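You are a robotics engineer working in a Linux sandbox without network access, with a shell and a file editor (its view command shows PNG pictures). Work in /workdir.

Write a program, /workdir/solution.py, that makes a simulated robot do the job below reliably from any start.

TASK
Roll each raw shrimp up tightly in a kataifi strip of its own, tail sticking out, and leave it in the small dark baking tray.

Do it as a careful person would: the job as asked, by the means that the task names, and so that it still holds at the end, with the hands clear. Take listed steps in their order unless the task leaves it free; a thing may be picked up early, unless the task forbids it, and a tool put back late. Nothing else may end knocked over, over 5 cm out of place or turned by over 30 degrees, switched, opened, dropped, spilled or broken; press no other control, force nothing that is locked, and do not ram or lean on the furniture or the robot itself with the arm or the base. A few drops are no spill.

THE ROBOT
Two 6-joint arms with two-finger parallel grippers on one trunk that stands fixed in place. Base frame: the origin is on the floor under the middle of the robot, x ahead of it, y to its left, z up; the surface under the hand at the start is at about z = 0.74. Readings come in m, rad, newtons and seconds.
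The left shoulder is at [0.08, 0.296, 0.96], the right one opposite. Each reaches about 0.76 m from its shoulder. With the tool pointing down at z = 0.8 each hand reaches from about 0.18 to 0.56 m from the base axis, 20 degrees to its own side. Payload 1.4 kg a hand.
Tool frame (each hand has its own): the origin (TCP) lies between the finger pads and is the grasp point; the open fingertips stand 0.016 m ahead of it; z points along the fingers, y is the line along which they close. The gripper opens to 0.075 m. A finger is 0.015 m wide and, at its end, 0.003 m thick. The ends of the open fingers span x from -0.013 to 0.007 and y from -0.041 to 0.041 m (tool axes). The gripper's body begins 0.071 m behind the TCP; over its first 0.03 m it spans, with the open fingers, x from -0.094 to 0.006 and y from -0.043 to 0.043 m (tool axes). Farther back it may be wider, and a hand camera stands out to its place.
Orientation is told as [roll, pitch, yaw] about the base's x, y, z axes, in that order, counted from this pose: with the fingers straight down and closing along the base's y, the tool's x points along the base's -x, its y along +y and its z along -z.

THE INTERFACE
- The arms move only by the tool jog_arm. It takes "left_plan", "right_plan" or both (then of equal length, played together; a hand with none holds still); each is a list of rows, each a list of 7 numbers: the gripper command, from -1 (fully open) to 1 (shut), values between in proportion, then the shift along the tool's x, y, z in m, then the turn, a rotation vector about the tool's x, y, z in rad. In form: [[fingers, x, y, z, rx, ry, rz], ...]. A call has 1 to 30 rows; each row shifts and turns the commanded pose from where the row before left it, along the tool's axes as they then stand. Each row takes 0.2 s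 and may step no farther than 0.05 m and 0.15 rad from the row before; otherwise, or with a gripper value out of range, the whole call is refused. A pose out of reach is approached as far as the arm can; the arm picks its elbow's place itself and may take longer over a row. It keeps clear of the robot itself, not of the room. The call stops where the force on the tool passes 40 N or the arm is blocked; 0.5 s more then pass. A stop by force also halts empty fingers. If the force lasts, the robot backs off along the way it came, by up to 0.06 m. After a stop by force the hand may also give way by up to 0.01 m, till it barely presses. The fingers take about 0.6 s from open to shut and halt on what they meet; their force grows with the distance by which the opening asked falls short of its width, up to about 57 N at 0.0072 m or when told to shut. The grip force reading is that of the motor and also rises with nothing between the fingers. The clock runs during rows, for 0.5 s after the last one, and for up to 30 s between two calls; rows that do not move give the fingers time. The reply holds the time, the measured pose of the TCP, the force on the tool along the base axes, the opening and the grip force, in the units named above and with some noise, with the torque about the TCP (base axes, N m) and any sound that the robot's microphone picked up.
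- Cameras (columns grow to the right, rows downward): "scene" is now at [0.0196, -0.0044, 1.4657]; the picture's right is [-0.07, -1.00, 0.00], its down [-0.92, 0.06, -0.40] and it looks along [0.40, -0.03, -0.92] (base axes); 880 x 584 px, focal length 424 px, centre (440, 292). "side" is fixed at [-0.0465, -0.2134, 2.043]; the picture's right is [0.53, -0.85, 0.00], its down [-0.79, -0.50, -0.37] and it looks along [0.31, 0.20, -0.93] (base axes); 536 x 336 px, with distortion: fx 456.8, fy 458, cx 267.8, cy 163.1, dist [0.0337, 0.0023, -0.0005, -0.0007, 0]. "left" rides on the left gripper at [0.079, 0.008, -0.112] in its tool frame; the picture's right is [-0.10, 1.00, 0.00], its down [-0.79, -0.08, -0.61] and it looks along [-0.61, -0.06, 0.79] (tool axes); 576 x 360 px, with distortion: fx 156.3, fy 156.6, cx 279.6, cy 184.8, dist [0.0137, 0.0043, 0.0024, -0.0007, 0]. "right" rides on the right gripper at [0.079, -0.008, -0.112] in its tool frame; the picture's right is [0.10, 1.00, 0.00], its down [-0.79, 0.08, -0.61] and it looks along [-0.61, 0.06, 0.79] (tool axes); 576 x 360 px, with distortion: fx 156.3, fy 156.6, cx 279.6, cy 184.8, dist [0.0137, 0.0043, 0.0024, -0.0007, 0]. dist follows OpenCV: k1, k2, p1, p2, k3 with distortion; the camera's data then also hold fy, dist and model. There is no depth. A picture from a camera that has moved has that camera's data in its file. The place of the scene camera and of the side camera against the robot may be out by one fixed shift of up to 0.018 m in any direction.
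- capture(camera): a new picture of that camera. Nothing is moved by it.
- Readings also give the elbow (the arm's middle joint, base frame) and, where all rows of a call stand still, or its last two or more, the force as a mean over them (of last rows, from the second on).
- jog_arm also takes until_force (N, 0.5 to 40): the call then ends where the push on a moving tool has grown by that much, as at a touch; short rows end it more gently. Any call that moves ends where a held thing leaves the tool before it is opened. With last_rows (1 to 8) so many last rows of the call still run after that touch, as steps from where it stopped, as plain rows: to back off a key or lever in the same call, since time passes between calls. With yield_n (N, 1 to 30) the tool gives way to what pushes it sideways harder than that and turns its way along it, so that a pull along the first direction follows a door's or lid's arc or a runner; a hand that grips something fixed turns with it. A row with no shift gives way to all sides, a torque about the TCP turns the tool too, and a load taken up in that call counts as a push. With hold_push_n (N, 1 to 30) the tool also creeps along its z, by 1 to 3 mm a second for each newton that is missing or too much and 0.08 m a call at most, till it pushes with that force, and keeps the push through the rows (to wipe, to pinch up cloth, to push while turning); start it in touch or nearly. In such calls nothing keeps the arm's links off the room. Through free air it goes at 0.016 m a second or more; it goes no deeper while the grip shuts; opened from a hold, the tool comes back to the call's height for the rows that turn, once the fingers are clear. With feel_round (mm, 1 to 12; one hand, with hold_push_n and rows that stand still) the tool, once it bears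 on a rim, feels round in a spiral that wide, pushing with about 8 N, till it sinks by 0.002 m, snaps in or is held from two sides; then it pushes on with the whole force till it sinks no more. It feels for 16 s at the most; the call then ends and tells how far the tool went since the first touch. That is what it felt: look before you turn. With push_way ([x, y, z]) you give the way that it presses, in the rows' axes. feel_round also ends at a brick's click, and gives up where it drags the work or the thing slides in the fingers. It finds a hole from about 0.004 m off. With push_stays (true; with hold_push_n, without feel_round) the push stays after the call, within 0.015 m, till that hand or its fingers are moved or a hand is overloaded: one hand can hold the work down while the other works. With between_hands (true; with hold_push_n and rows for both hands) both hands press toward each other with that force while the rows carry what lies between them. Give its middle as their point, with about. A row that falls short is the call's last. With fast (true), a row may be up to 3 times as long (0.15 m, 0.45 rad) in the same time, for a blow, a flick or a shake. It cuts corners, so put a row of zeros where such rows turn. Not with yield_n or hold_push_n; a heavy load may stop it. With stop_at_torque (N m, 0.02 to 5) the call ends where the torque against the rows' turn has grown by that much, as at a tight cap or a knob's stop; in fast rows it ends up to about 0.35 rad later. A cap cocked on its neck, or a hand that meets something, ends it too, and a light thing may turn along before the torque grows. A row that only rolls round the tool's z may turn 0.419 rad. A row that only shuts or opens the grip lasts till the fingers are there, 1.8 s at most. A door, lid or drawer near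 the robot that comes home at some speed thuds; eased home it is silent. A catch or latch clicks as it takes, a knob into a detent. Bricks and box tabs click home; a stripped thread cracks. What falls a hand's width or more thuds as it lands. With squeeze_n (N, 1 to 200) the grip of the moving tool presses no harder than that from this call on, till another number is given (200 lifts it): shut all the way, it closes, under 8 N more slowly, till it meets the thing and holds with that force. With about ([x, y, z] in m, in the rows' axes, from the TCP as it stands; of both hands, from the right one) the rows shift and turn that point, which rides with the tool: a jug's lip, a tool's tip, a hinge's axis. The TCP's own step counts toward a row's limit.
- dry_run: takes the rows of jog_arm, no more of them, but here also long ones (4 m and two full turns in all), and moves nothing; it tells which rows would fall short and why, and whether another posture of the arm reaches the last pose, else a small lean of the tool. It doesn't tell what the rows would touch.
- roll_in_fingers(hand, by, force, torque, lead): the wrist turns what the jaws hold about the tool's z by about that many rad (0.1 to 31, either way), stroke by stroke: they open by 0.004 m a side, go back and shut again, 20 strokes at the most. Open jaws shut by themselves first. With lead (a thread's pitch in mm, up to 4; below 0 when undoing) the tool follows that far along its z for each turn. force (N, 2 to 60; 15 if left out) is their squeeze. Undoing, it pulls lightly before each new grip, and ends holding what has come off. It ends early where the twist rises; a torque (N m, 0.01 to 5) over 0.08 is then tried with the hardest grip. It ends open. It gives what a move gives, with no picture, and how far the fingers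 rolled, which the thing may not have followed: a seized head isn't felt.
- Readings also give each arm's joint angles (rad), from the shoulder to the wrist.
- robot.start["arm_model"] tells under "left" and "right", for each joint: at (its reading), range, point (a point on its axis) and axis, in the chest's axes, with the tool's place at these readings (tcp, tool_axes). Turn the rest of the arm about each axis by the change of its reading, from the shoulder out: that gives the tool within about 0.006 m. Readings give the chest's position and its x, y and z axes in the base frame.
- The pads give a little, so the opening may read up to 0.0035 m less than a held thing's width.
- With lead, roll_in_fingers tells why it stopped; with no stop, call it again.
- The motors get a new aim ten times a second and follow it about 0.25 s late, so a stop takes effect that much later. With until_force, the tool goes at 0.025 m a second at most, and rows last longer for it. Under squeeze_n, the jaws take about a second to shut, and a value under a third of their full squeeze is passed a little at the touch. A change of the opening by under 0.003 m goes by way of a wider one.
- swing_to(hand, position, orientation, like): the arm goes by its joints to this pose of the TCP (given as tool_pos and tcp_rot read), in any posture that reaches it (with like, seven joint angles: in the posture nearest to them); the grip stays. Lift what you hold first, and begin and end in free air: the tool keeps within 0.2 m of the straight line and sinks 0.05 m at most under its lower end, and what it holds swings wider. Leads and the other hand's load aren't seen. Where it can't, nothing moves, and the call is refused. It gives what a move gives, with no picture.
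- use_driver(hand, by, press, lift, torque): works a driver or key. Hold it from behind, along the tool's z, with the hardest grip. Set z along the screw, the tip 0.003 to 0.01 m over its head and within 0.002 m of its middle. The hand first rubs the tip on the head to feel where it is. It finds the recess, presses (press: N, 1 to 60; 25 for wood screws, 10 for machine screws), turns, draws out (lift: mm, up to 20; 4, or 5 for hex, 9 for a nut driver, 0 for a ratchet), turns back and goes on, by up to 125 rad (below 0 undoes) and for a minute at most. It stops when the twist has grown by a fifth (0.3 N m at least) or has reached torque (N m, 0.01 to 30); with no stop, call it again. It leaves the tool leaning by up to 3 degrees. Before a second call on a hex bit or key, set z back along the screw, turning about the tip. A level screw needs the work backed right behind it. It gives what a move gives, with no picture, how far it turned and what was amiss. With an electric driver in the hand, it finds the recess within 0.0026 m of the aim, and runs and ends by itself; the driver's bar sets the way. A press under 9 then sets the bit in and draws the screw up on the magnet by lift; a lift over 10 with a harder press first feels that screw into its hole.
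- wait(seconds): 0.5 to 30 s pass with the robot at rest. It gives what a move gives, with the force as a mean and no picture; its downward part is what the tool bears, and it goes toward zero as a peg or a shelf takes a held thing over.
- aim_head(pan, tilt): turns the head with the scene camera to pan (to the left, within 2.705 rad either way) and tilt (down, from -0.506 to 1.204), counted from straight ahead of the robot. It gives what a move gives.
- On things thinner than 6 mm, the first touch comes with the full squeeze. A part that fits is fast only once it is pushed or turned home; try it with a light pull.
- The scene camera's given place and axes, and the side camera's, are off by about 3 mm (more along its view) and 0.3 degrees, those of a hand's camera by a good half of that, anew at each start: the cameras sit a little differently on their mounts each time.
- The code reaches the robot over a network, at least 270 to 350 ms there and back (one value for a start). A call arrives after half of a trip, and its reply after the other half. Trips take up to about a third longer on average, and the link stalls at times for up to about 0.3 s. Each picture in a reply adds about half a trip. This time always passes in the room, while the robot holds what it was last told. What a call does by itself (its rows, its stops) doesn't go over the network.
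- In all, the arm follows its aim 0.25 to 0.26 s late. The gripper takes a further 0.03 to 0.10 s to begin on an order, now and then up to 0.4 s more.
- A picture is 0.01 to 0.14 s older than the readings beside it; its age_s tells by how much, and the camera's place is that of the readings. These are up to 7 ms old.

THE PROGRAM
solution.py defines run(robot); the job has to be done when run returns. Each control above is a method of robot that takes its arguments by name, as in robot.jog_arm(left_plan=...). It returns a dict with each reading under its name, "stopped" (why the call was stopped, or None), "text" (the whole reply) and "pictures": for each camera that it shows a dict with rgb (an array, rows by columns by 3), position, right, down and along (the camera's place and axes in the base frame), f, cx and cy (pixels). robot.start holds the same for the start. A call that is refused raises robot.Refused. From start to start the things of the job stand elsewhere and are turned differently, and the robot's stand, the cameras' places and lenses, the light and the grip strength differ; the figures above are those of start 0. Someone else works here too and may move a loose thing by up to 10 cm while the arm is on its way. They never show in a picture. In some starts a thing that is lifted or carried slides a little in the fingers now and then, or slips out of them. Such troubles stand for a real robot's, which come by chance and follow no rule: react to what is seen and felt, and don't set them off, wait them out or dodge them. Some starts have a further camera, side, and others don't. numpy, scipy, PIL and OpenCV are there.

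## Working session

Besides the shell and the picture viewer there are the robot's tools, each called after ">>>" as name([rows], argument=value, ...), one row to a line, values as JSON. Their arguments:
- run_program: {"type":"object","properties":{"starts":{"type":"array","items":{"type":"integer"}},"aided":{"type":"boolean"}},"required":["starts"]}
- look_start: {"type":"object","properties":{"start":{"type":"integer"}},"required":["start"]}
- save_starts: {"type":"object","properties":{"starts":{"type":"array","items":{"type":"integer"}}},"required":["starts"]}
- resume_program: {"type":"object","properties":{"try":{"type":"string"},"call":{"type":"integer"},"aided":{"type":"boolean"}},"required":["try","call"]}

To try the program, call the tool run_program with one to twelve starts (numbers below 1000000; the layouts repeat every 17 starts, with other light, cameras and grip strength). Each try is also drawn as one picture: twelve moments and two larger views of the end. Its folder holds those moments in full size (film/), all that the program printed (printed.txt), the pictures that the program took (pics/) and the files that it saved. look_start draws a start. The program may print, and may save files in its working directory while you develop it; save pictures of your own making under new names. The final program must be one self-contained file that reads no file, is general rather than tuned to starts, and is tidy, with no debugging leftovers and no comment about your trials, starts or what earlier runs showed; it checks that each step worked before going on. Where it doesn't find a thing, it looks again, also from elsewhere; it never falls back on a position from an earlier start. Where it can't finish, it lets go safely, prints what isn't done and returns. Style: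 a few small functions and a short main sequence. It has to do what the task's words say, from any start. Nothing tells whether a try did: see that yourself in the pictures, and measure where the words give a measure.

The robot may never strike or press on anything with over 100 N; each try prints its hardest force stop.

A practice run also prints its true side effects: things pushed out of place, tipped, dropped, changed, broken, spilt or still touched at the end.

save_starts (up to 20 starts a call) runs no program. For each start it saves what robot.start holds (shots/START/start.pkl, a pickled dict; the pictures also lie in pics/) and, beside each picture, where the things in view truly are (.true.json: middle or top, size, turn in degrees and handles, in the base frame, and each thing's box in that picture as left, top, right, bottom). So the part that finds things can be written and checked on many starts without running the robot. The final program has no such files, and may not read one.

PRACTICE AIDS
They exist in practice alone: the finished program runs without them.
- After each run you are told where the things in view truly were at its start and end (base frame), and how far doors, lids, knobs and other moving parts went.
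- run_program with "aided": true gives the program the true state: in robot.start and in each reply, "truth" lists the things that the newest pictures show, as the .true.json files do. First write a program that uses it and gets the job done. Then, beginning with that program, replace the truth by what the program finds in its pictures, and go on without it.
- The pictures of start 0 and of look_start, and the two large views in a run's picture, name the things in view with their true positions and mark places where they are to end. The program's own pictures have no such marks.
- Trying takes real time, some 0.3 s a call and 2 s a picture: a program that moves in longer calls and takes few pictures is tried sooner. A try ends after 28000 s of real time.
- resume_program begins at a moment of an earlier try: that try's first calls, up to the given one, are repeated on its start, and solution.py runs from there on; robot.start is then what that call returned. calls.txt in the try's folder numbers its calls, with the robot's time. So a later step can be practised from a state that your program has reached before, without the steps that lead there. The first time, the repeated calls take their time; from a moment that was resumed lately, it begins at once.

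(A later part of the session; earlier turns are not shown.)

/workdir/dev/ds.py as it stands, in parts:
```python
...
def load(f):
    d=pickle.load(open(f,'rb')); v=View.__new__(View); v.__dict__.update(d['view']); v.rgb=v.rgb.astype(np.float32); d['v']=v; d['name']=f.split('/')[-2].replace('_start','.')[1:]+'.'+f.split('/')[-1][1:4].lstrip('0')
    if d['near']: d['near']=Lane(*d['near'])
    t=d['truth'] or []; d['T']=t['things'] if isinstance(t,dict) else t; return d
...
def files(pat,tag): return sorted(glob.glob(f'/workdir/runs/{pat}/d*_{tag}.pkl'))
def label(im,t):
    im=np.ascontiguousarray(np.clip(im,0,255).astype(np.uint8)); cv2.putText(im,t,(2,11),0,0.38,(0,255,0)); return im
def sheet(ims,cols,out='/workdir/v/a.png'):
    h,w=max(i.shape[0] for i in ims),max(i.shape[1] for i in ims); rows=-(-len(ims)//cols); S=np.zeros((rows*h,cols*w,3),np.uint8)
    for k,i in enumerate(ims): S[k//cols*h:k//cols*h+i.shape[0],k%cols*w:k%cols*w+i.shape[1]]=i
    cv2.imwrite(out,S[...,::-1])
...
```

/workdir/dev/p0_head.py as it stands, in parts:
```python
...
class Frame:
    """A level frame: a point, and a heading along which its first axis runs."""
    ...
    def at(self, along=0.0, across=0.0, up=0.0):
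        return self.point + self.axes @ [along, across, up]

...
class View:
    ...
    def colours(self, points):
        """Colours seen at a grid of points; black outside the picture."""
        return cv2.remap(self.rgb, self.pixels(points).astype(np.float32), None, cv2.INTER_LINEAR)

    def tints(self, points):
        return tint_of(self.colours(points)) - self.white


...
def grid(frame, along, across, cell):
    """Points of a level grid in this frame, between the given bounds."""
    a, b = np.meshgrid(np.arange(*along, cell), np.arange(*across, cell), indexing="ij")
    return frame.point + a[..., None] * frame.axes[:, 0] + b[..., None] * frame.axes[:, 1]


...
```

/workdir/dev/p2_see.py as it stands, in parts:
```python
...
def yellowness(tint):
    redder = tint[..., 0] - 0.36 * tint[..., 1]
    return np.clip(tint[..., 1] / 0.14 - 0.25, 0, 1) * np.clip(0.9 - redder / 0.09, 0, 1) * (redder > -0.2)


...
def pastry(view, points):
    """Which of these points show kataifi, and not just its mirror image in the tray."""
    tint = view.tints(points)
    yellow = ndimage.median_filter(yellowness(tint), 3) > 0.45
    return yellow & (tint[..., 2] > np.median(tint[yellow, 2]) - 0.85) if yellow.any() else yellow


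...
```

>>> run_program(starts=[18,25,26,29,30,31,32,33,34,36,39,40], aided=true)

```text
start 18: the program ran to its end; ended at 776 s after 370 calls; force stops 2, the hardest at 54 N; side effects: none; picture: runs/039_start18/film.png
truly, at the start (base frame, m): small dark baking tray top [0.49, -0.285, 0.744], turned -90.0 degrees; buttered kataifi strip middle [0.483, 0.05, 0.763], its own corners [[0.368, 0.068, 0.761], [0.368, 0.028, 0.761], [0.599, 0.034, 0.763], [0.598, 0.07, 0.763]], 100% lying open; buttered kataifi strip middle [0.484, -0.08, 0.763], its own corners [[0.368, -0.062, 0.761], [0.371, -0.099, 0.761], [0.598, -0.097, 0.763], [0.6, -0.058, 0.763]], 100% lying open; straightened raw shrimp middle [0.324, 0.179, 0.75], turned -88.0 degrees; straightened raw shrimp middle [0.537, 0.289, 0.755], turned -134.0 degrees; pastry board middle [0.515, -0.015, 0.751], turned -89.0 degrees; blue shrimp dish middle [0.536, 0.257, 0.746], turned -112.0 degrees; small dark baking tray middle [0.49, -0.285, 0.747], turned -90.0 degrees
truly, at the end (base frame, m): small dark baking tray top [0.486, -0.28, 0.744], turned -89.0 degrees; buttered kataifi strip middle [0.511, -0.229, 0.755], its own corners [[0.521, -0.228, 0.763], [0.492, -0.241, 0.755], [0.527, -0.203, 0.752], [0.5, -0.211, 0.755]], 36% lying open; buttered kataifi strip middle [0.453, -0.216, 0.76], its own corners [[0.479, -0.227, 0.754], [0.442, -0.227, 0.757], [0.431, -0.233, 0.745], [0.469, -0.239, 0.747]], 22% lying open; straightened raw shrimp middle [0.432, -0.214, 0.763], turned -3.0 degrees; straightened raw shrimp middle [0.452, -0.339, 0.752], turned 8.0 degrees; small dark baking tray middle [0.486, -0.28, 0.747], turned -89.0 degrees; blue shrimp dish middle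 [0.536, 0.257, 0.746], turned -112.0 degrees
Not done: the strip does not wind up

start 25: the program ran to its end; ended at 657 s after 321 calls; force stops 0; side effects: none; picture: runs/039_start25/film.png
truly, at the start (base frame, m): small dark baking tray top [0.39, -0.335, 0.744], turned -90.0 degrees; buttered kataifi strip middle [0.368, -0.009, 0.763], its own corners [[0.252, 0.006, 0.761], [0.253, -0.034, 0.761], [0.484, -0.023, 0.763], [0.483, 0.013, 0.763]], 100% lying open; buttered kataifi strip middle [0.372, -0.139, 0.763], its own corners [[0.256, -0.125, 0.761], [0.259, -0.162, 0.761], [0.487, -0.154, 0.763], [0.487, -0.115, 0.763]], 100% lying open; straightened raw shrimp middle [0.335, 0.216, 0.755], turned 37.0 degrees; straightened raw shrimp middle [0.461, 0.174, 0.75], turned -122.0 degrees; blue shrimp dish middle [0.314, 0.199, 0.746], turned -84.0 degrees; pastry board middle [0.401, -0.073, 0.751], turned -88.0 degrees; small dark baking tray middle [0.39, -0.335, 0.747], turned -90.0 degrees; recipe leaflet middle [0.656, -0.032, 0.873], turned -88.0 degrees
truly, at the end (base frame, m): small dark baking tray top [0.39, -0.34, 0.744], turned -89.0 degrees; buttered kataifi strip middle [0.336, -0.142, 0.766], its own corners [[0.31, -0.233, 0.763], [0.35, -0.234, 0.763], [0.363, -0.074, 0.776], [0.328, -0.074, 0.77]], 80% lying open; buttered kataifi strip middle [0.355, -0.401, 0.76], its own corners [[0.375, -0.387, 0.745], [0.339, -0.395, 0.745], [0.338, -0.41, 0.763], [0.375, -0.408, 0.758]], 23% lying open; straightened raw shrimp middle [0.404, -0.27, 0.755], turned 1.0 degrees; straightened raw shrimp middle [0.338, -0.401, 0.761], turned 10.0 degrees; small dark baking tray middle [0.39, -0.34, 0.747], turned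 -89.0 degrees; blue shrimp dish middle [0.314, 0.199, 0.746], turned -84.0 degrees; sealed dough carton middle [0.65, -0.428, 0.765], turned -94.0 degrees; pastry board middle [0.401, -0.073, 0.751], turned -88.0 degrees
Not done: the roll is not to be seen in the tray

start 26: the program ran to its end; ended at 460 s after 236 calls; force stops 0; side effects: none; picture: runs/039_start26/film.png
truly, at the start (base frame, m): small dark baking tray top [0.39, -0.335, 0.744], turned -90.0 degrees; buttered kataifi strip middle [0.373, -0.002, 0.763], its own corners [[0.257, 0.017, 0.761], [0.257, -0.024, 0.761], [0.488, -0.018, 0.763], [0.488, 0.018, 0.763]], 100% lying open; buttered kataifi strip middle [0.374, -0.132, 0.763], its own corners [[0.258, -0.114, 0.761], [0.26, -0.151, 0.761], [0.487, -0.149, 0.763], [0.489, -0.11, 0.763]], 100% lying open; straightened raw shrimp middle [0.265, 0.213, 0.75], turned 89.0 degrees; straightened raw shrimp middle [0.537, 0.231, 0.75], turned 84.0 degrees; blue shrimp dish middle [0.39, 0.22, 0.746], turned -90.0 degrees; pastry board middle [0.404, -0.067, 0.751], turned -90.0 degrees; small dark baking tray middle [0.39, -0.335, 0.747], turned -90.0 degrees; recipe leaflet middle [0.656, -0.063, 0.873], turned -91.0 degrees
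truly, at the end (base frame, m): small dark baking tray top [0.39, -0.337, 0.744], turned -90.0 degrees; buttered kataifi strip middle [0.373, -0.002, 0.763], its own corners [[0.257, 0.017, 0.761], [0.257, -0.024, 0.761], [0.488, -0.018, 0.763], [0.488, 0.018, 0.763]], 100% lying open; buttered kataifi strip middle [0.359, -0.351, 0.75], its own corners [[0.374, -0.25, 0.758], [0.337, -0.253, 0.756], [0.342, -0.388, 0.753], [0.377, -0.387, 0.759]], 81% lying open; straightened raw shrimp middle [0.21, 0.289, 0.75], turned 61.0 degrees; straightened raw shrimp middle [0.342, -0.405, 0.754], turned 2.0 degrees; small dark baking tray middle [0.39, -0.337, 0.747], turned -90.0 degrees; blue shrimp dish middle [0.39, 0.22, 0.746], turned -90.0 degrees; sealed dough carton middle [0.65, -0.428, 0.765], turned -94.0 degrees; pastry board middle [0.404, -0.067, 0.751], turned -90.0 degrees
Not done: no shrimp is to be seen

start 29: the program ran to its end; ended at 626 s after 296 calls; force stops 0; side effects: none; picture: runs/039_start29/film.png
truly, at the start (base frame, m): small dark baking tray top [0.44, -0.185, 0.744], turned -90.0 degrees; buttered kataifi strip middle [0.413, 0.173, 0.763], its own corners [[0.298, 0.193, 0.761], [0.297, 0.153, 0.761], [0.528, 0.155, 0.763], [0.529, 0.191, 0.763]], 100% lying open; buttered kataifi strip middle [0.412, 0.043, 0.763], its own corners [[0.296, 0.063, 0.761], [0.298, 0.026, 0.761], [0.525, 0.023, 0.763], [0.528, 0.062, 0.763]], 100% lying open; straightened raw shrimp middle [0.524, 0.391, 0.75], turned -124.0 degrees; straightened raw shrimp middle [0.39, 0.378, 0.755], turned -96.0 degrees; blue shrimp dish middle [0.356, 0.381, 0.746], turned -92.0 degrees; pastry board middle [0.443, 0.108, 0.751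], turned -91.0 degrees; small dark baking tray middle [0.44, -0.185, 0.747], turned -90.0 degrees; recipe leaflet middle [0.704, 0.091, 0.873], turned -90.0 degrees
truly, at the end (base frame, m): small dark baking tray top [0.441, -0.188, 0.744], turned -92.0 degrees; buttered kataifi strip middle [0.489, -0.242, 0.757], its own corners [[0.449, -0.252, 0.767], [0.487, -0.263, 0.767], [0.514, -0.177, 0.745], [0.478, -0.181, 0.745]], 58% lying open; buttered kataifi strip middle [0.412, -0.127, 0.76], its own corners [[0.441, -0.117, 0.765], [0.409, -0.123, 0.749], [0.394, -0.119, 0.745], [0.433, -0.123, 0.745]], 25% lying open; straightened raw shrimp middle [0.393, -0.129, 0.762], turned -8.0 degrees; straightened raw shrimp middle [0.452, -0.253, 0.755], turned 2.0 degrees; blue shrimp dish middle [0.356, 0.381, 0.746], turned -92.0 degrees; small dark baking tray middle [0.441, -0.188, 0.747], turned -92.0 degrees; pastry board middle [0.443, 0.108, 0.751], turned -91.0 degrees
Not done: the roll is not to be seen in the tray

start 30: the program ran to its end; ended at 359 s after 188 calls; force stops 0; side effects: none; picture: runs/039_start30/film.png
truly, at the start (base frame, m): small dark baking tray top [0.39, -0.185, 0.744], turned -90.0 degrees; buttered kataifi strip middle [0.36, 0.178, 0.763], its own corners [[0.245, 0.201, 0.761], [0.244, 0.161, 0.761], [0.475, 0.157, 0.763], [0.476, 0.192, 0.763]], 100% lying open; buttered kataifi strip middle [0.355, 0.048, 0.763], its own corners [[0.24, 0.071, 0.761], [0.241, 0.034, 0.761], [0.468, 0.025, 0.763], [0.472, 0.064, 0.763]], 100% lying open; straightened raw shrimp middle [0.335, 0.368, 0.756], turned -42.0 degrees; straightened raw shrimp middle [0.426, 0.38, 0.755], turned -85.0 degrees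; pastry board middle [0.388, 0.112, 0.751], turned -92.0 degrees; small dark baking tray middle [0.39, -0.185, 0.747], turned -90.0 degrees; blue shrimp dish middle [0.392, 0.376, 0.746], turned -81.0 degrees; recipe leaflet middle [0.65, 0.107, 0.873], turned -88.0 degrees
truly, at the end (base frame, m): small dark baking tray top [0.389, -0.19, 0.744], turned -89.0 degrees; buttered kataifi strip middle [0.32, 0.047, 0.768], its own corners [[0.299, -0.036, 0.745], [0.339, -0.038, 0.749], [0.34, 0.089, 0.78], [0.306, 0.094, 0.781]], 79% lying open; buttered kataifi strip middle [0.36, -0.025, 0.768], its own corners [[0.364, -0.004, 0.763], [0.346, -0.036, 0.763], [0.377, -0.062, 0.741], [0.405, -0.043, 0.757]], 42% lying open; straightened raw shrimp middle [0.299, 0.107, 0.774], turned -5.0 degrees; straightened raw shrimp middle [0.426, 0.38, 0.755], turned -85.0 degrees; blue shrimp dish middle [0.392, 0.376, 0.746], turned -81.0 degrees; small dark baking tray middle [0.389, -0.19, 0.747], turned -89.0 degrees; sealed dough carton middle [0.65, -0.278, 0.765], turned -94.0 degrees; pastry board middle [0.389, 0.112, 0.751], turned -92.0 degrees
Not done: the folded shrimp slipped out of the fingers
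Not done: the roll cannot be carried within reach

start 31: the program ran to its end; ended at 644 s after 318 calls; force stops 0; side effects: none; picture: runs/039_start31/film.png
truly, at the start (base frame, m): small dark baking tray top [0.39, -0.335, 0.744], turned -90.0 degrees; buttered kataifi strip middle [0.327, 0.032, 0.763], its own corners [[0.211, 0.043, 0.761], [0.213, 0.003, 0.761], [0.443, 0.023, 0.763], [0.441, 0.059, 0.763]], 100% lying open; buttered kataifi strip middle [0.336, -0.097, 0.763], its own corners [[0.219, -0.087, 0.761], [0.224, -0.124, 0.761], [0.451, -0.108, 0.763], [0.45, -0.069, 0.763]], 100% lying open; straightened raw shrimp middle [0.348, 0.24, 0.756], turned -36.0 degrees; straightened raw shrimp middle [0.47, 0.279, 0.755], turned 113.0 degrees; pastry board middle [0.362, -0.03, 0.751], turned -86.0 degrees; blue shrimp dish middle [0.416, 0.266, 0.746], turned -117.0 degrees; small dark baking tray middle [0.39, -0.335, 0.747], turned -90.0 degrees; recipe leaflet middle [0.653, 0.016, 0.873], turned -88.0 degrees
truly, at the end (base frame, m): small dark baking tray top [0.39, -0.329, 0.744], turned -89.0 degrees; buttered kataifi strip middle [0.417, -0.284, 0.754], its own corners [[0.397, -0.367, 0.745], [0.436, -0.364, 0.748], [0.456, -0.267, 0.771], [0.424, -0.255, 0.773]], 69% lying open; buttered kataifi strip middle [0.435, -0.132, 0.76], its own corners [[0.428, -0.245, 0.741], [0.392, -0.234, 0.741], [0.437, -0.031, 0.781], [0.467, -0.041, 0.772]], 100% lying open; straightened raw shrimp middle [0.338, -0.193, 0.766], turned -93.0 degrees; straightened raw shrimp middle [0.398, -0.261, 0.755], turned -1.0 degrees; small dark baking tray middle [0.39, -0.329, 0.747], turned -89.0 degrees; blue shrimp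 dish middle [0.416, 0.266, 0.746], turned -117.0 degrees; sealed dough carton middle [0.65, -0.428, 0.765], turned -94.0 degrees; pastry board middle [0.362, -0.03, 0.751], turned -86.0 degrees
Not done: the folded shrimp cannot be lifted
Not done: the roll is not to be seen in the tray

start 32: the program ran to its end; ended at 591 s after 278 calls; force stops 1, the hardest at 40 N; side effects: none; picture: runs/039_start32/film.png
truly, at the start (base frame, m): small dark baking tray top [0.49, -0.285, 0.744], turned -90.0 degrees; buttered kataifi strip middle [0.424, 0.05, 0.763], its own corners [[0.308, 0.066, 0.761], [0.309, 0.026, 0.761], [0.54, 0.036, 0.763], [0.539, 0.072, 0.763]], 100% lying open; buttered kataifi strip middle [0.427, -0.08, 0.763], its own corners [[0.311, -0.064, 0.761], [0.314, -0.101, 0.761], [0.541, -0.095, 0.763], [0.543, -0.056, 0.763]], 100% lying open; straightened raw shrimp middle [0.409, 0.26, 0.755], turned 48.0 degrees; straightened raw shrimp middle [0.615, 0.235, 0.75], turned 66.0 degrees; pastry board middle [0.457, -0.014, 0.751], turned -88.0 degrees; blue shrimp dish middle [0.437, 0.282, 0.746], turned -107.0 degrees; small dark baking tray middle [0.49, -0.285, 0.747], turned -90.0 degrees
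truly, at the end (base frame, m): small dark baking tray top [0.483, -0.293, 0.744], turned -92.0 degrees; buttered kataifi strip middle [0.518, -0.31, 0.751], its own corners [[0.511, -0.35, 0.748], [0.55, -0.354, 0.749], [0.528, -0.211, 0.755], [0.493, -0.211, 0.755]], 81% lying open; buttered kataifi strip middle [0.421, -0.233, 0.764], its own corners [[0.441, -0.244, 0.761], [0.406, -0.241, 0.771], [0.402, -0.219, 0.777], [0.441, -0.222, 0.774]], 20% lying open; straightened raw shrimp middle [0.493, -0.359, 0.756], turned -7.0 degrees; straightened raw shrimp middle [0.439, -0.233, 0.759], turned 175.0 degrees; blue shrimp dish middle [0.437, 0.282, 0.746], turned -107.0 degrees; small dark baking tray middle [0.483, -0.293, 0.747], turned -92.0 degrees; pastry board middle [0.457, -0.014, 0.751], turned -88.0 degrees
Not done: the roll is not to be seen in the tray

start 33: the program ran to its end; ended at 613 s after 294 calls; force stops 0; side effects: none; picture: runs/039_start33/film.png
truly, at the start (base frame, m): small dark baking tray top [0.34, -0.285, 0.744], turned -90.0 degrees; buttered kataifi strip middle [0.296, 0.056, 0.763], its own corners [[0.181, 0.077, 0.761], [0.18, 0.037, 0.761], [0.411, 0.038, 0.763], [0.412, 0.073, 0.763]], 100% lying open; buttered kataifi strip middle [0.294, -0.074, 0.763], its own corners [[0.179, -0.053, 0.761], [0.18, -0.09, 0.761], [0.407, -0.094, 0.763], [0.41, -0.055, 0.763]], 100% lying open; straightened raw shrimp middle [0.239, 0.249, 0.755], turned 101.0 degrees; straightened raw shrimp middle [0.443, 0.348, 0.75], turned -69.0 degrees; blue shrimp dish middle [0.245, 0.277, 0.746], turned -83.0 degrees; pastry board middle [0.326, -0.009, 0.751], turned -91.0 degrees; small dark baking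 tray middle [0.34, -0.285, 0.747], turned -90.0 degrees; recipe leaflet middle [0.6, 0.057, 0.873], turned -89.0 degrees
truly, at the end (base frame, m): small dark baking tray top [0.339, -0.289, 0.744], turned -89.0 degrees; buttered kataifi strip middle [0.371, -0.232, 0.761], its own corners [[0.351, -0.226, 0.745], [0.391, -0.231, 0.745], [0.389, -0.238, 0.773], [0.363, -0.22, 0.761]], 21% lying open; buttered kataifi strip middle [0.312, -0.333, 0.763], its own corners [[0.338, -0.338, 0.758], [0.306, -0.356, 0.762], [0.286, -0.339, 0.768], [0.314, -0.332, 0.774]], 22% lying open; straightened raw shrimp middle [0.33, -0.323, 0.757], turned -151.0 degrees; straightened raw shrimp middle [0.347, -0.234, 0.758], turned -4.0 degrees; small dark baking tray middle [0.339, -0.289, 0.747], turned -89.0 degrees; blue shrimp dish middle [0.245, 0.277, 0.746], turned -83.0 degrees; sealed dough carton middle [0.6, -0.378, 0.765], turned -94.0 degrees; pastry board middle [0.326, -0.009, 0.751], turned -91.0 degrees; recipe leaflet middle [0.6, 0.057, 0.873], turned -89.0 degrees

start 34: the program ran to its end; ended at 602 s after 298 calls; force stops 0; side effects: none; picture: runs/039_start34/film.png
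truly, at the start (base frame, m): small dark baking tray top [0.34, -0.235, 0.744], turned -90.0 degrees; buttered kataifi strip middle [0.333, 0.093, 0.763], its own corners [[0.218, 0.114, 0.761], [0.218, 0.074, 0.761], [0.449, 0.074, 0.763], [0.449, 0.11, 0.763]], 100% lying open; buttered kataifi strip middle [0.331, -0.037, 0.763], its own corners [[0.216, -0.017, 0.761], [0.217, -0.054, 0.761], [0.445, -0.058, 0.763], [0.448, -0.019, 0.763]], 100% lying open; straightened raw shrimp middle [0.297, 0.328, 0.755], turned -34.0 degrees; straightened raw shrimp middle [0.473, 0.328, 0.75], turned -76.0 degrees; blue shrimp dish middle [0.289, 0.304, 0.746], turned -83.0 degrees; pastry board middle [0.363, 0.027, 0.751], turned -91.0 degrees; small dark baking tray middle [0.34, -0.235, 0.747], turned -90.0 degrees; recipe leaflet middle [0.612, 0.05, 0.873], turned -89.0 degrees
truly, at the end (base frame, m): small dark baking tray top [0.339, -0.241, 0.744], turned -89.0 degrees; buttered kataifi strip middle [0.374, -0.174, 0.762], its own corners [[0.347, -0.173, 0.745], [0.386, -0.179, 0.745], [0.396, -0.177, 0.775], [0.368, -0.163, 0.762]], 24% lying open; buttered kataifi strip middle [0.305, -0.303, 0.76], its own corners [[0.314, -0.285, 0.745], [0.282, -0.302, 0.745], [0.293, -0.322, 0.767], [0.321, -0.304, 0.751]], 22% lying open; straightened raw shrimp middle [0.356, -0.179, 0.759], turned 4.0 degrees; straightened raw shrimp middle [0.325, -0.289, 0.76], turned -154.0 degrees; blue shrimp dish middle [0.289, 0.304, 0.746], turned -83.0 degrees; small dark baking tray middle [0.339, -0.241, 0.747], turned -89.0 degrees; sealed dough carton middle [0.6, -0.328, 0.765], turned -94.0 degrees; pastry board middle [0.363, 0.027, 0.751], turned -91.0 degrees

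start 36: the program ran to its end; ended at 732 s after 348 calls; force stops 1, the hardest at 60 N; side effects: none; picture: runs/039_start36/film.png
truly, at the start (base frame, m): small dark baking tray top [0.49, -0.385, 0.744], turned -90.0 degrees; buttered kataifi strip middle [0.463, -0.051, 0.763], its own corners [[0.349, -0.026, 0.761], [0.347, -0.066, 0.761], [0.577, -0.074, 0.763], [0.579, -0.038, 0.763]], 100% lying open; buttered kataifi strip middle [0.457, -0.181, 0.763], its own corners [[0.342, -0.156, 0.761], [0.342, -0.194, 0.761], [0.569, -0.205, 0.763], [0.573, -0.166, 0.763]], 100% lying open; straightened raw shrimp middle [0.664, 0.167, 0.75], turned -136.0 degrees; straightened raw shrimp middle [0.418, 0.185, 0.755], turned 17.0 degrees; blue shrimp dish middle [0.434, 0.151, 0.746], turned -98.0 degrees; pastry board middle [0.491, -0.117, 0.751], turned -93.0 degrees; small dark baking tray middle [0.49, -0.385, 0.747], turned -90.0 degrees
truly, at the end (base frame, m): small dark baking tray top [0.476, -0.366, 0.744], turned -89.0 degrees; buttered kataifi strip middle [0.505, -0.431, 0.764], its own corners [[0.485, -0.43, 0.774], [0.526, -0.431, 0.778], [0.499, -0.435, 0.782], [0.465, -0.431, 0.772]], 26% lying open; buttered kataifi strip middle [0.439, -0.303, 0.761], its own corners [[0.467, -0.293, 0.776], [0.431, -0.295, 0.766], [0.413, -0.296, 0.745], [0.452, -0.3, 0.745]], 25% lying open; straightened raw shrimp middle [0.423, -0.309, 0.758], turned 5.0 degrees; straightened raw shrimp middle [0.478, -0.43, 0.756], turned -2.0 degrees; small dark baking tray middle [0.476, -0.366, 0.747], turned -89.0 degrees; blue shrimp dish middle [0.434, 0.151, 0.746], turned -98.0 degrees
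Not done: the roll is not to be seen in the tray

start 39: the program ran to its end; ended at 725 s after 342 calls; force stops 0; side effects: none; picture: runs/039_start39/film.png
truly, at the start (base frame, m): small dark baking tray top [0.44, -0.335, 0.744], turned -90.0 degrees; buttered kataifi strip middle [0.381, 0.023, 0.763], its own corners [[0.271, 0.061, 0.761], [0.264, 0.022, 0.761], [0.492, -0.013, 0.763], [0.498, 0.023, 0.763]], 100% lying open; buttered kataifi strip middle [0.36, -0.105, 0.763], its own corners [[0.249, -0.067, 0.761], [0.245, -0.104, 0.761], [0.469, -0.142, 0.763], [0.477, -0.104, 0.763]], 100% lying open; straightened raw shrimp middle [0.41, 0.221, 0.755], turned -42.0 degrees; straightened raw shrimp middle [0.53, 0.255, 0.75], turned 73.0 degrees; pastry board middle [0.401, -0.046, 0.751], turned -100.0 degrees; blue shrimp dish middle [0.367, 0.244, 0.746], turned -90.0 degrees; small dark baking tray middle [0.44, -0.335, 0.747], turned -90.0 degrees
truly, at the end (base frame, m): small dark baking tray top [0.439, -0.336, 0.744], turned -90.0 degrees; buttered kataifi strip middle [0.329, -0.079, 0.767], its own corners [[0.282, -0.182, 0.763], [0.321, -0.192, 0.765], [0.363, -0.024, 0.791], [0.332, -0.012, 0.792]], 96% lying open; buttered kataifi strip middle [0.38, -0.344, 0.757], its own corners [[0.409, -0.407, 0.747], [0.429, -0.375, 0.747], [0.369, -0.31, 0.774], [0.399, -0.324, 0.763]], 55% lying open; straightened raw shrimp middle [0.316, -0.011, 0.775], turned -7.0 degrees; straightened raw shrimp middle [0.366, -0.323, 0.756], turned -65.0 degrees; blue shrimp dish middle [0.367, 0.244, 0.746], turned -90.0 degrees; small dark baking tray middle [0.439, -0.336, 0.747], turned -90.0 degrees; pastry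 board middle [0.401, -0.046, 0.751], turned -100.0 degrees
Not done: the strip does not wind up
Not done: the folded shrimp is not to be seen

start 40: the program ran to its end; ended at 615 s after 288 calls; force stops 2, the hardest at 59 N; side effects: none; picture: runs/039_start40/film.png
truly, at the start (base frame, m): small dark baking tray top [0.44, -0.335, 0.744], turned -90.0 degrees; buttered kataifi strip middle [0.383, -0.012, 0.763], its own corners [[0.268, 0.004, 0.761], [0.269, -0.036, 0.761], [0.499, -0.025, 0.763], [0.498, 0.011, 0.763]], 100% lying open; buttered kataifi strip middle [0.388, -0.141, 0.763], its own corners [[0.271, -0.127, 0.761], [0.275, -0.164, 0.761], [0.502, -0.156, 0.763], [0.503, -0.117, 0.763]], 100% lying open; straightened raw shrimp middle [0.428, 0.214, 0.755], turned 86.0 degrees; straightened raw shrimp middle [0.466, 0.187, 0.755], turned -100.0 degrees; blue shrimp dish middle [0.402, 0.21, 0.746], turned -97.0 degrees; pastry board middle [0.417, -0.076, 0.751], turned -88.0 degrees; small dark baking tray middle [0.44, -0.335, 0.747], turned -90.0 degrees; recipe leaflet middle [0.697, 0.074, 0.873], turned -87.0 degrees
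truly, at the end (base frame, m): small dark baking tray top [0.416, -0.339, 0.744], turned -94.0 degrees; buttered kataifi strip middle [0.447, -0.404, 0.761], its own corners [[0.429, -0.404, 0.77], [0.469, -0.401, 0.774], [0.458, -0.403, 0.745], [0.422, -0.405, 0.745]], 24% lying open; buttered kataifi strip middle [0.355, -0.268, 0.761], its own corners [[0.38, -0.266, 0.77], [0.348, -0.26, 0.766], [0.322, -0.27, 0.745], [0.358, -0.274, 0.745]], 26% lying open; straightened raw shrimp middle [0.426, -0.399, 0.76], turned -4.0 degrees; straightened raw shrimp middle [0.384, -0.268, 0.759], turned -174.0 degrees; blue shrimp dish middle [0.403, 0.21, 0.746], turned -97.0 degrees; small dark baking tray middle [0.416, -0.339, 0.747], turned -94.0 degrees; pastry board middle [0.417, -0.076, 0.751], turned -88.0 degrees
```

```bash
cd /workdir; python3 dev/brief.py 039
```

```text
18 first:-15,press:0.0035 p p p wr a222 r26 L151 fo a284 r32 L146 pi25 a286 r30 L138 ov a320 r26 L126 le a279 r28 L138 [w-5 279 L138/142 g15 k36 o-5] [396 L101/102 g25 k48 o5] [522 L68/73 g19 k52 o-2] [634 L36/42 g16 k57 o-5] [696 L11/17 g22 k68 o-2] p wr a221 r26 L161 fo a244 r26 L163 pi28 a250 r19 L157 ov a272 r18 L138 le a227 r23 L160 pi27 a224 r15 L157 ov a284 r10 L149 le a272 r15 L156 NONE roll 41 STOP right  7  the force on the tool passed its limit at 47  [w+14 272 L156/170 g20 k20 o0] NONE roll 45 STOP right  7  the force on the tool passed its limit at 54  NONE roll 47 [233 L83/96 g78 k100 o-3] NONE roll 51 NONE roll 53 NONE roll 55 [464 L46/68 g64 k87 o-40] MISSED 2 NONE roll 59 [509 L54/75 g70 k69 o5] STOP right  1  the held thing left the tool [532 L117/132 g15 k0 o38] MISSED 0 [w+22 549 L104/109 g29 k9 o60] MISSED 4 [620 L104/90 g29 k-7 o60] MISSED 8 [619 L104/88 g28 k-7 o59] MISSED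 5 NONE roll 71 [620 L104/77 g28 k-7 o59] MISSED 2 NONE roll 75 [624 L106/65 g28 k-10 o59] MISSED 3 NONE roll 79 NONE roll 81 [624 L116/69 g29 k-20 o58] MISSED 4 STUCK the strip does not wind up
25 first:-25,press:0.002 p p p p wr a248 r21 L162 fo a250 r21 L163 pi25 a266 r13 L159 ov a306 r15 L144 le a293 r15 L150 [w-4 293 L150/155 g17 k21 o-14] [362 L128/128 g21 k30 o-12] [516 L85/94 g23 k36 o-2] [676 L48/51 g18 k35 o1] [808 L6/20 g28 k43 o-1] p NONE shrimp 36 p wr a226 r23 L168 fo a235 r23 L167 pi24 a207 r19 L162 ov a200 r18 L170 le a180 r19 L172 STOP right  2  the held thing left the tool pi10 a87 r41 L124 pi21 a90 r17 L138 ov a272 r119 L101 le a268 r139 L121 NONE roll 50 NONE roll 52 NONE roll 54 NONE roll 56 STUCK the roll is not to be seen in the tray
26 first:-15,press:0.0035 p p p0(w0.0) NONE shrimp 10 STOP left  ["w 1 (row 1: the arm would meet the robot's body p p STOP right  10  the held thing left the tool wr a251 r26 L158 fo a254 r23 L162 pi27 a272 r14 L157 ov a303 r15 L146 le a263 r17 L153 [263 L153/11 g18 k24 o-2] NONE shrimp 27 STOP left  ["w 1 (row 1: the arm would meet the robot's body NONE shrimp 29 STOP left  ["w 1 (row 1: the arm would meet the robot's body NONE shrimp 31 STOP left  ["w 1 (row 1: the arm would meet the robot's body STOP left  ["w 1 (row 1: the arm would meet the robot's body STUCK no shrimp is to be seen
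29 first:-25,press:0.002 p p wr a232 r22 L159 fo a202 r25 L175 pi23 a181 r21 L169 ov a237 r25 L147 le a214 r22 L161 [w-6 214 L161/166 g21 k26 o-36] [298 L140/146 g15 k30 o-7] [454 L94/97 g26 k42 o-10] [561 L65/70 g17 k46 o-3] [671 L32/40 g17 k53 o1] [788 L-11/17 g29 k65 o-2] p wr a217 r32 L161 fo a275 r26 L162 pi25 a296 r19 L155 ov a298 r20 L135 le a295 r19 L143 pi29 a301 r14 L132 ov a350 r16 L121 le a305 r14 L127 NONE roll 41 [w+145 305 L127/49 g20 k42 o21] MISSED 0 NONE roll 45 [w-7 305 L127/95 g20 k42 o21] [367 L113/121 g23 k43 o59] NONE roll 51 NONE roll 53 STOP right  ["ow 10 (row 10: the arm would meet the robot's  NONE wall 54 NONE roll 55 STOP right  ["ow 2 (row 2: the arm would meet the robot's bo NONE wall 56 NONE roll 57 STUCK the roll is not to be seen in the tray STOP right  ["ow 2 (row 2: the arm would meet the robot's bo
30 first:-15,press:0.0035 p wr a218 r18 L163 fo a231 r18 L163 STOP left  ['w 14 (row 14: joint 4 at its end (1 is at the s pi26 a215 r17 L161 STOP right  11  the held thing left the tool ov a75 r84 L-48 STUCK the folded shrimp slipped out of the fingers p wr a243 r26 L164 fo a264 r22 L164 pi29 a268 r17 L159 ov a262 r14 L131 le a244 r15 L142 STUCK the roll cannot be carried within reach
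31 first:-25,press:0.0035 p STOP right  10  the held thing left the tool STOP right  5  the held thing left the tool wr a89 r61 L161 fo a135 r63 L156 pi4 a95 r124 L-71 pi0 a94 r126 L-71 pi0 a94 r126 L-71 pi0 a94 r126 L-71 STUCK the folded shrimp cannot be lifted p p wr a201 r14 L167 fo a228 r14 L165 pi24 a223 r12 L164 ov a215 r11 L136 le a205 r14 L148 pi23 a204 r11 L142 ov a245 r15 L146 le a211 r6 L159 NONE roll 31 NONE roll 33 [211 L159/120 g25 k29 o-89] MISSED 0 NONE roll 37 NONE roll 39 [211 L159/124 g25 k29 o-89] MISSED 0 NONE roll 43 NONE roll 45 [225 L162/127 g22 k23 o-79] MISSED 0 NONE roll 49 [244 L156/167 g27 k25 o-67] NONE roll 53 [426 L134/138 g29 k8 o-43] NONE roll 57 NONE roll 59 [540 L105/63 g17 k10 o0] MISSED 0 NONE roll 63 NONE roll 65 [539 L104/63 g18 k12 o-1] MISSED 0 NONE roll 69 NONE roll 71 NONE roll 73 NONE roll 75 STUCK the roll is not to be seen in the tray
32 first:-15,press:0.002 p wr a232 r26 L160 fo a253 r27 L161 pi27 a278 r18 L155 ov a332 r17 L137 le a290 r18 L150 [290 L150/153 g15 k22 o5] [314 L135/141 g15 k32 o6] [368 L117/127 g19 k39 o-12] [461 L100/104 g23 k34 o-12] [577 L64/70 g22 k43 o-5] [697 L38/47 g17 k40 o-5] [817 L-3/26 g29 k50 o-2] [899 L-18/26 g18 k42 o-2] [957 L-11/19 g26 k19 o-2] p wr a219 r28 L156 fo a277 r25 L162 pi26 a299 r19 L155 ov a304 r19 L134 le a271 r22 L148 pi25 a288 r17 L146 ov a350 r18 L135 le a310 r13 L153 NONE roll 44 STOP right  6  the force on the tool passed its limit at 40  NONE roll 46 NONE roll 48 NONE roll 50 STUCK the roll is not to be seen in the tray
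33 first:-25,press:0.002 STOP left  ["w 4 (row 4: the arm would meet the robot's body p wr a208 r19 L166 fo a230 r18 L165 pi25 a227 r16 L166 ov a281 r16 L151 le a253 r18 L158 [w-4 253 L158/174 g17 k21 o-13] [289 L139/144 g16 k33 o-10] [435 L110/115 g21 k30 o-3] [556 L79/84 g18 k33 o2] [671 L44/51 g19 k41 o2] [851 L-7/22 g30 k44 o0] p wr a252 r22 L165 fo a260 r22 L165 pi26 a265 r16 L158 ov a266 r16 L164 le a267 r18 L165 pi27 a268 r16 L160 ov a320 r16 L142 le a283 r15 L144 [283 L144/147 g16 k29 o-4] [431 L113/113 g25 k28 o6] [557 L84/86 g18 k27 o6] [679 L43/45 g20 k40 o6] [865 L-7/16 g32 k41 o3]
34 first:-15,press:0.0035 p STOP right  10  the held thing left the tool wr a241 r21 L157 fo a235 r21 L159 pi27 a230 r17 L156 ov a277 r17 L139 le a249 r20 L157 [w-6 249 L157/169 g16 k23 o-5] [292 L145/152 g16 k27 o-1] [439 L111/117 g26 k28 o14] [565 L78/83 g18 k32 o9] [663 L47/53 g19 k39 o5] [798 L8/20 g31 k44 o7] p STOP left  10  the held thing left the tool wr a277 r20 L159 fo a261 r19 L162 pi27 a255 r13 L159 ov a260 r14 L164 le a261 r16 L166 pi27 a262 r14 L161 ov a313 r14 L144 le a293 r13 L144 [293 L144/151 g16 k27 o-7] [447 L110/117 g26 k27 o1] [w+4 554 L86/92 g18 k26 o-3] [682 L48/53 g18 k34 o-5] [862 L-2/18 g22 k36 o-10]
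36 first:-15,press:0.002 p p wr a225 r24 L162 fo a236 r25 L163 pi27 a232 r16 L159 ov a294 r16 L144 le a262 r19 L154 [w-5 262 L154/167 g16 k24 o-26] [328 L138/144 g17 k26 o5] [447 L110/113 g21 k27 o-15] [589 L72/76 g26 k32 o-4] [703 L38/45 g19 k39 o-10] [856 L-9/17 g31 k45 o-10] p wr a208 r28 L156 fo a212 r31 L160 pi27 a209 r21 L153 ov a244 r18 L133 le a162 r23 L163 pi22 a175 r26 L158 ov a241 r24 L160 le a179 r26 L173 NONE roll 41 STOP right  10  the force on the tool passed its limit at 60 NONE roll 43 NONE roll 45 [173 L170/181 g19 k25 o7] NONE roll 49 NONE roll 51 NONE roll 53 [289 L146/155 g17 k26 o-2] MISSED 3 [w+36 261 L138/151 g26 k40 o-5] [283 L128/136 g17 k45 o-6] [321 L110/121 g15 k56 o11] [474 L70/85 g27 k61 o-11] MISSED 14 [567 L43/52 g52 k66 o-17] [652 L21/29 g20 k68 o-10] [801 L-20/25 g25 k71 o-13] NONE roll 71 NONE roll 73 NONE roll 75 NONE roll 77 STUCK the roll is not to be seen in the tray
39 first:-25,press:0.0035 p p wr a195 r21 L167 fo a201 r21 L166 pi22 a197 r22 L178 ov a224 r21 L160 le a187 r29 L136 NONE roll 16 NONE roll 18 [187 L136/109 g30 k57 o-45] MISSED 0 [280 L112/121 g53 k62 o9] [437 L75/84 g24 k65 o-19] MISSED 0 [582 L62/72 g40 k44 o23] [599 L42/54 g14 k60 o12] [714 L-8/27 g29 k82 o5] [779 L-17/26 g17 k74 o6] [840 L8/35 g16 k32 o13] [1133 L-30/62 g54 k5 o28] MISSED 0 [1329 L-45/83 g78 k20 o47] MISSED 0 [1321 L-49/81 g78 k24 o62] MISSED 1 STUCK the strip does not wind up p wr a78 r64 L168 fo a81 r64 L167 NONE roll 47 wr a81 r64 L167 fo a81 r64 L167 NONE roll 50 wr a231 r18 L166 fo a229 r18 L166 pi23 a200 r26 L168 ov a203 r20 L173 le a189 r17 L177 NONE roll 57 STUCK the folded shrimp is not to be seen
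40 first:-15,press:0.002 p p wr a202 r31 L165 fo a245 r26 L169 pi25 a278 r14 L159 ov a336 r14 L147 le a316 r13 L151 [w-4 316 L151/154 g16 k16 o14] [469 L113/114 g24 k19 o21] [571 L84/86 g20 k24 o21] [723 L47/49 g19 k25 o22] [858 L4/20 g21 k31 o23] p wr a218 r32 L160 fo a268 r25 L166 pi26 a295 r18 L161 ov a303 r17 L144 le a283 r16 L157 pi25 a287 r14 L152 ov a350 r16 L149 le a312 r14 L153 NONE roll 39 STOP right  7  the force on the tool passed its limit at 59  NONE roll 41 STOP right  5  the force on the tool passed its limit at 52  NONE roll 43 [312 L149/151 g18 k19 o26] [w-7 446 L119/121 g25 k19 o5] [573 L86/88 g22 k22 o-9] [794 L30/30 g33 k23 o-6] [891 L-4/19 g26 k30 o-7]
```

```bash
cd /workdir; cat dev/ds.py; cat dev/mont.py; for s in 18 40; do echo == $s; grep -n -A16 '^tray floor' runs/039_start$s/log.txt | tail -17 | cut -c1-170; done; nproc
```

```text
import pickle,glob,sys,numpy as np,cv2
G={}
def code(*files):
    src=''.join(open('/workdir/dev/'+f).read() for f in files); src='\n'.join(l for l in src.split('\n') if '#DBG' not in l or '#DBG2' in l); exec(src,G); return G
code('p0_head.py','p1_arm.py','p2_see.py','p3_roll.py'); globals().update({k:v for k,v in G.items() if not k.startswith('__')})
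np.set_printoptions(precision=1,suppress=True,linewidth=200)
def load(f):
    d=pickle.load(open(f,'rb')); v=View.__new__(View); v.__dict__.update(d['view']); v.rgb=v.rgb.astype(np.float32); d['v']=v; d['name']=f.split('/')[-2].replace('_start','.')[1:]+'.'+f.split('/')[-1][1:4].lstrip('0')
    if d['near']: d['near']=Lane(*d['near'])
    t=d['truth'] or []; d['T']=t['things'] if isinstance(t,dict) else t; return d
def th(d,name): return [x for x in d['T'] if name in x['name'] and ('centre' in x or 'top' in x)]
def files(pat,tag): return sorted(glob.glob(f'/workdir/runs/{pat}/d*_{tag}.pkl'))
def label(im,t):
    im=np.ascontiguousarray(np.clip(im,0,255).astype(np.uint8)); cv2.putText(im,t,(2,11),0,0.38,(0,255,0)); return im
def sheet(ims,cols,out='/workdir/v/a.png'):
    h,w=max(i.shape[0] for i in ims),max(i.shape[1] for i in ims); rows=-(-len(ims)//cols); S=np.zeros((rows*h,cols*w,3),np.uint8)
    for k,i in enumerate(ims): S[k//cols*h:k//cols*h+i.shape[0],k%cols*w:k%cols*w+i.shape[1]]=i
    cv2.imwrite(out,S[...,::-1])
def lane_pic(d,along=(-0.04,0.07),across=(-0.05,0.05),up=0.013,cell=0.0006,gain=1.3):
    n=d['near']; return label(d['v'].colours(grid(Frame(n.at(up=up),n.yaw),along,across,cell)).transpose(1,0,2)[::-1]*gain,d['name'])
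def grip_point(t): return np.array(t['centre'])+0.021*heading(rad(t['yaw']))
def ends(t): c=np.array(t['own_corners']); return np.array([c[:2].mean(0),c[2:].mean(0)])
def true_board(d):
    b=th(d,'board'); return Frame([*b[0]['centre'][:2],BOARD_Z],wrapped(rad(b[0]['yaw']+90),np.pi)) if b else None
_W={}
def white_for(f,arm):
    key=(f.rsplit('/',1)[0],arm)
    if key not in _W:
        ws=[]
        for g in sorted(glob.glob(key[0]+'/d*_*.pkl')):
            if 'scene' in g: continue
            d=load(g)
            if d['arm']==arm and (g.endswith('end.pkl') or g.endswith('roll.pkl')) and d['near'].point[2]>0.755:
                c=d['v'].colours(grid(d['near'],(0.09,0.14) if g.endswith('end.pkl') else (0.03,0.07),(-0.008,0.008),0.002)).reshape(-1,3); ws.append(np.median(tint_of(c),0)-STRIP_TINT)
            if len(ws)>=8: break
        _W[key]=np.median(sorted(ws,key=lambda w:abs(w[0]-0.21)+abs(w[1]-0.3)+0.2*abs(w[2]-4.45))[:2],0) if ws else np.array([0.21,0.29,4.5])
    return _W[key]
def loadw(f):
    d=load(f)
    if not hasattr(d['v'],'white') or not np.any(d['v'].white): d['v'].white=white_for(f,d['arm'])
    return d
import sys
from PIL import Image, ImageDraw
def mont(files,out,cols=2,scale=1.0,crop=None,label=True):
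    ims=[]
    for f in files:
        im=Image.open(f).convert('RGB') if isinstance(f,str) else f
        if crop: im=im.crop(crop)
        im=im.resize((int(im.width*scale),int(im.height*scale)),Image.BICUBIC)
        if label and isinstance(f,str) and "snap" not in f: ImageDraw.Draw(im).text((3,3),f.split('/')[-1],fill=(0,255,0))
        ims.append(im)
    w=max(i.width for i in ims);h=max(i.height for i in ims)
    W=Image.new('RGB',(w*cols,h*((len(ims)+cols-1)//cols)))
    for j,im in enumerate(ims): W.paste(im,((j%cols)*w,(j//cols)*h))
    W.save(out)
if __name__=='__main__':
    out,cols,scale,crop=sys.argv[1:5]
    mont(sys.argv[5:],out,int(cols),float(scale),None if crop=='-' else tuple(map(int,crop.split(','))))
== 18
48:tray floor -1.6
49-carry right [-15. -20.  42.  10.] floor -0.5
50-pinched w27 tip4,8 s-0,-8,13 y2 a224 r15 o3 L157,21,1
51-over w27 tip32,23 s42,-14,26 y-8 a284 r10 o3 L149,10,4
52-down w27 tip13,16 s24,-13,21 y-8 a285 r9 o3 L150,5,16
53-left w60 tip39,42 s16,-12,14 y0 a272 r15 o5 L156,4,15
54-lean 0
55-NONE roll 41
56-STOP right stopped in row 7 (right hand): the force on the tool passed its limit at 47 N (the reading []
57-c w+14 s12,-2 l170,26 r13.5 T g20 z12 a272 L156,14 i4 o0 y-1
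58-  rode 20 w31 tip23,8 s19,-8,15 y0 a310 r13 o7 L139,1,18
59-  back w25 tip20,14 s31,-7,20 y-4 a39 r12 o4 L121,-2,8
60-NONE roll 45
61-STOP right stopped in row 7 (right hand): the force on the tool passed its limit at 54 N (the reading []
62-NONE roll 47
63-c w+3 s70,4 l96,30 r13.8 T g78 z13 a233 L83,3 i3 o-3 y-4
64-  rode 21 w31 tip25,18 s24,-12,13 y4 a272 r11 o5 L38,-0,3
== 40
46:tray floor -0.8
47-carry right [-15.   0.  42.  10.] floor -0.1
48-pinched w25 tip4,7 s-6,6,12 y2 a287 r14 o-2 L152,-13,1
49-over w25 tip30,24 s31,1,29 y5 a350 r16 o-2 L149,7,16
50-down w25 tip13,14 s16,-0,20 y6 a347 r15 o-2 L147,6,18
51-left w60 tip38,39 s8,-2,14 y0 a312 r14 o-1 L153,8,16
52-lean 0
53-NONE roll 39
54-STOP right stopped in row 7 (right hand): the force on the tool passed its limit at 59 N (the reading []
55-NONE roll 41
56-STOP right stopped in row 5 (right hand): the force on the tool passed its limit at 52 N (the reading []
57-NONE roll 43
58-c w+0 s14,14 l151,1 r13.5 T g18 z13 a312 L149,10 i6 o26 y6
59-  rode 20 w31 tip26,7 s15,12,16 y17 a33 r10 o-7 L128,-14,11
60-  back w26 tip21,15 s25,23,31 y11 a63 r14 o-8 L107,-9,8
61-c w-7 s18,18 l121,-2 r14.1 T g25 z15 a86 L119,7 i5 o5 y-4
62-  rode 21 w32 tip25,11 s20,8,14 y-4 a179 r14 o-4 L98,-13,8
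2
```

```bash
cd /workdir/dev; cat > t1.py <<'E'
from ds import *
L=[('18',41),('29',41),('32',44),('36',41),('40',39),('26',None),('33',None),('34',None)]
ims=[]
for s,n in L:
    fs=files('039_start'+s,'roll')
    if n: f=[x for x in fs if '/d%03d'%n in x][0]
    else:
        fs=[x for x in fs if load(x)['near'].point[2]<0.755]; f=fs[0] if s=='26' else fs[-5]
    d=load(f); v=d['v']; n_=d['near']
    pts=grid(Frame(n_.at(up=0.0135),n_.yaw),(-0.06,0.12),(-0.05,0.05),0.0005)
    im=v.colours(pts).transpose(1,0,2)[::-1]*1.3
    P=grid(Frame(n_.at(up=0.0135),n_.yaw),(-0.06,0.12),(-0.05,0.05),0.001)
    m=cv2.resize(pastry(v,P).astype(np.uint8).T[::-1]*255,None,fx=2,fy=2,interpolation=0)
    y=cv2.resize((yellowness(v.tints(P)).T[::-1]*255).astype(np.uint8),None,fx=2,fy=2,interpolation=0)
    ims+= [label(im,d['name']),np.dstack([m,y,m])]
sheet(ims,4)
E
python3 t1.py
```

```text
(no output)
```

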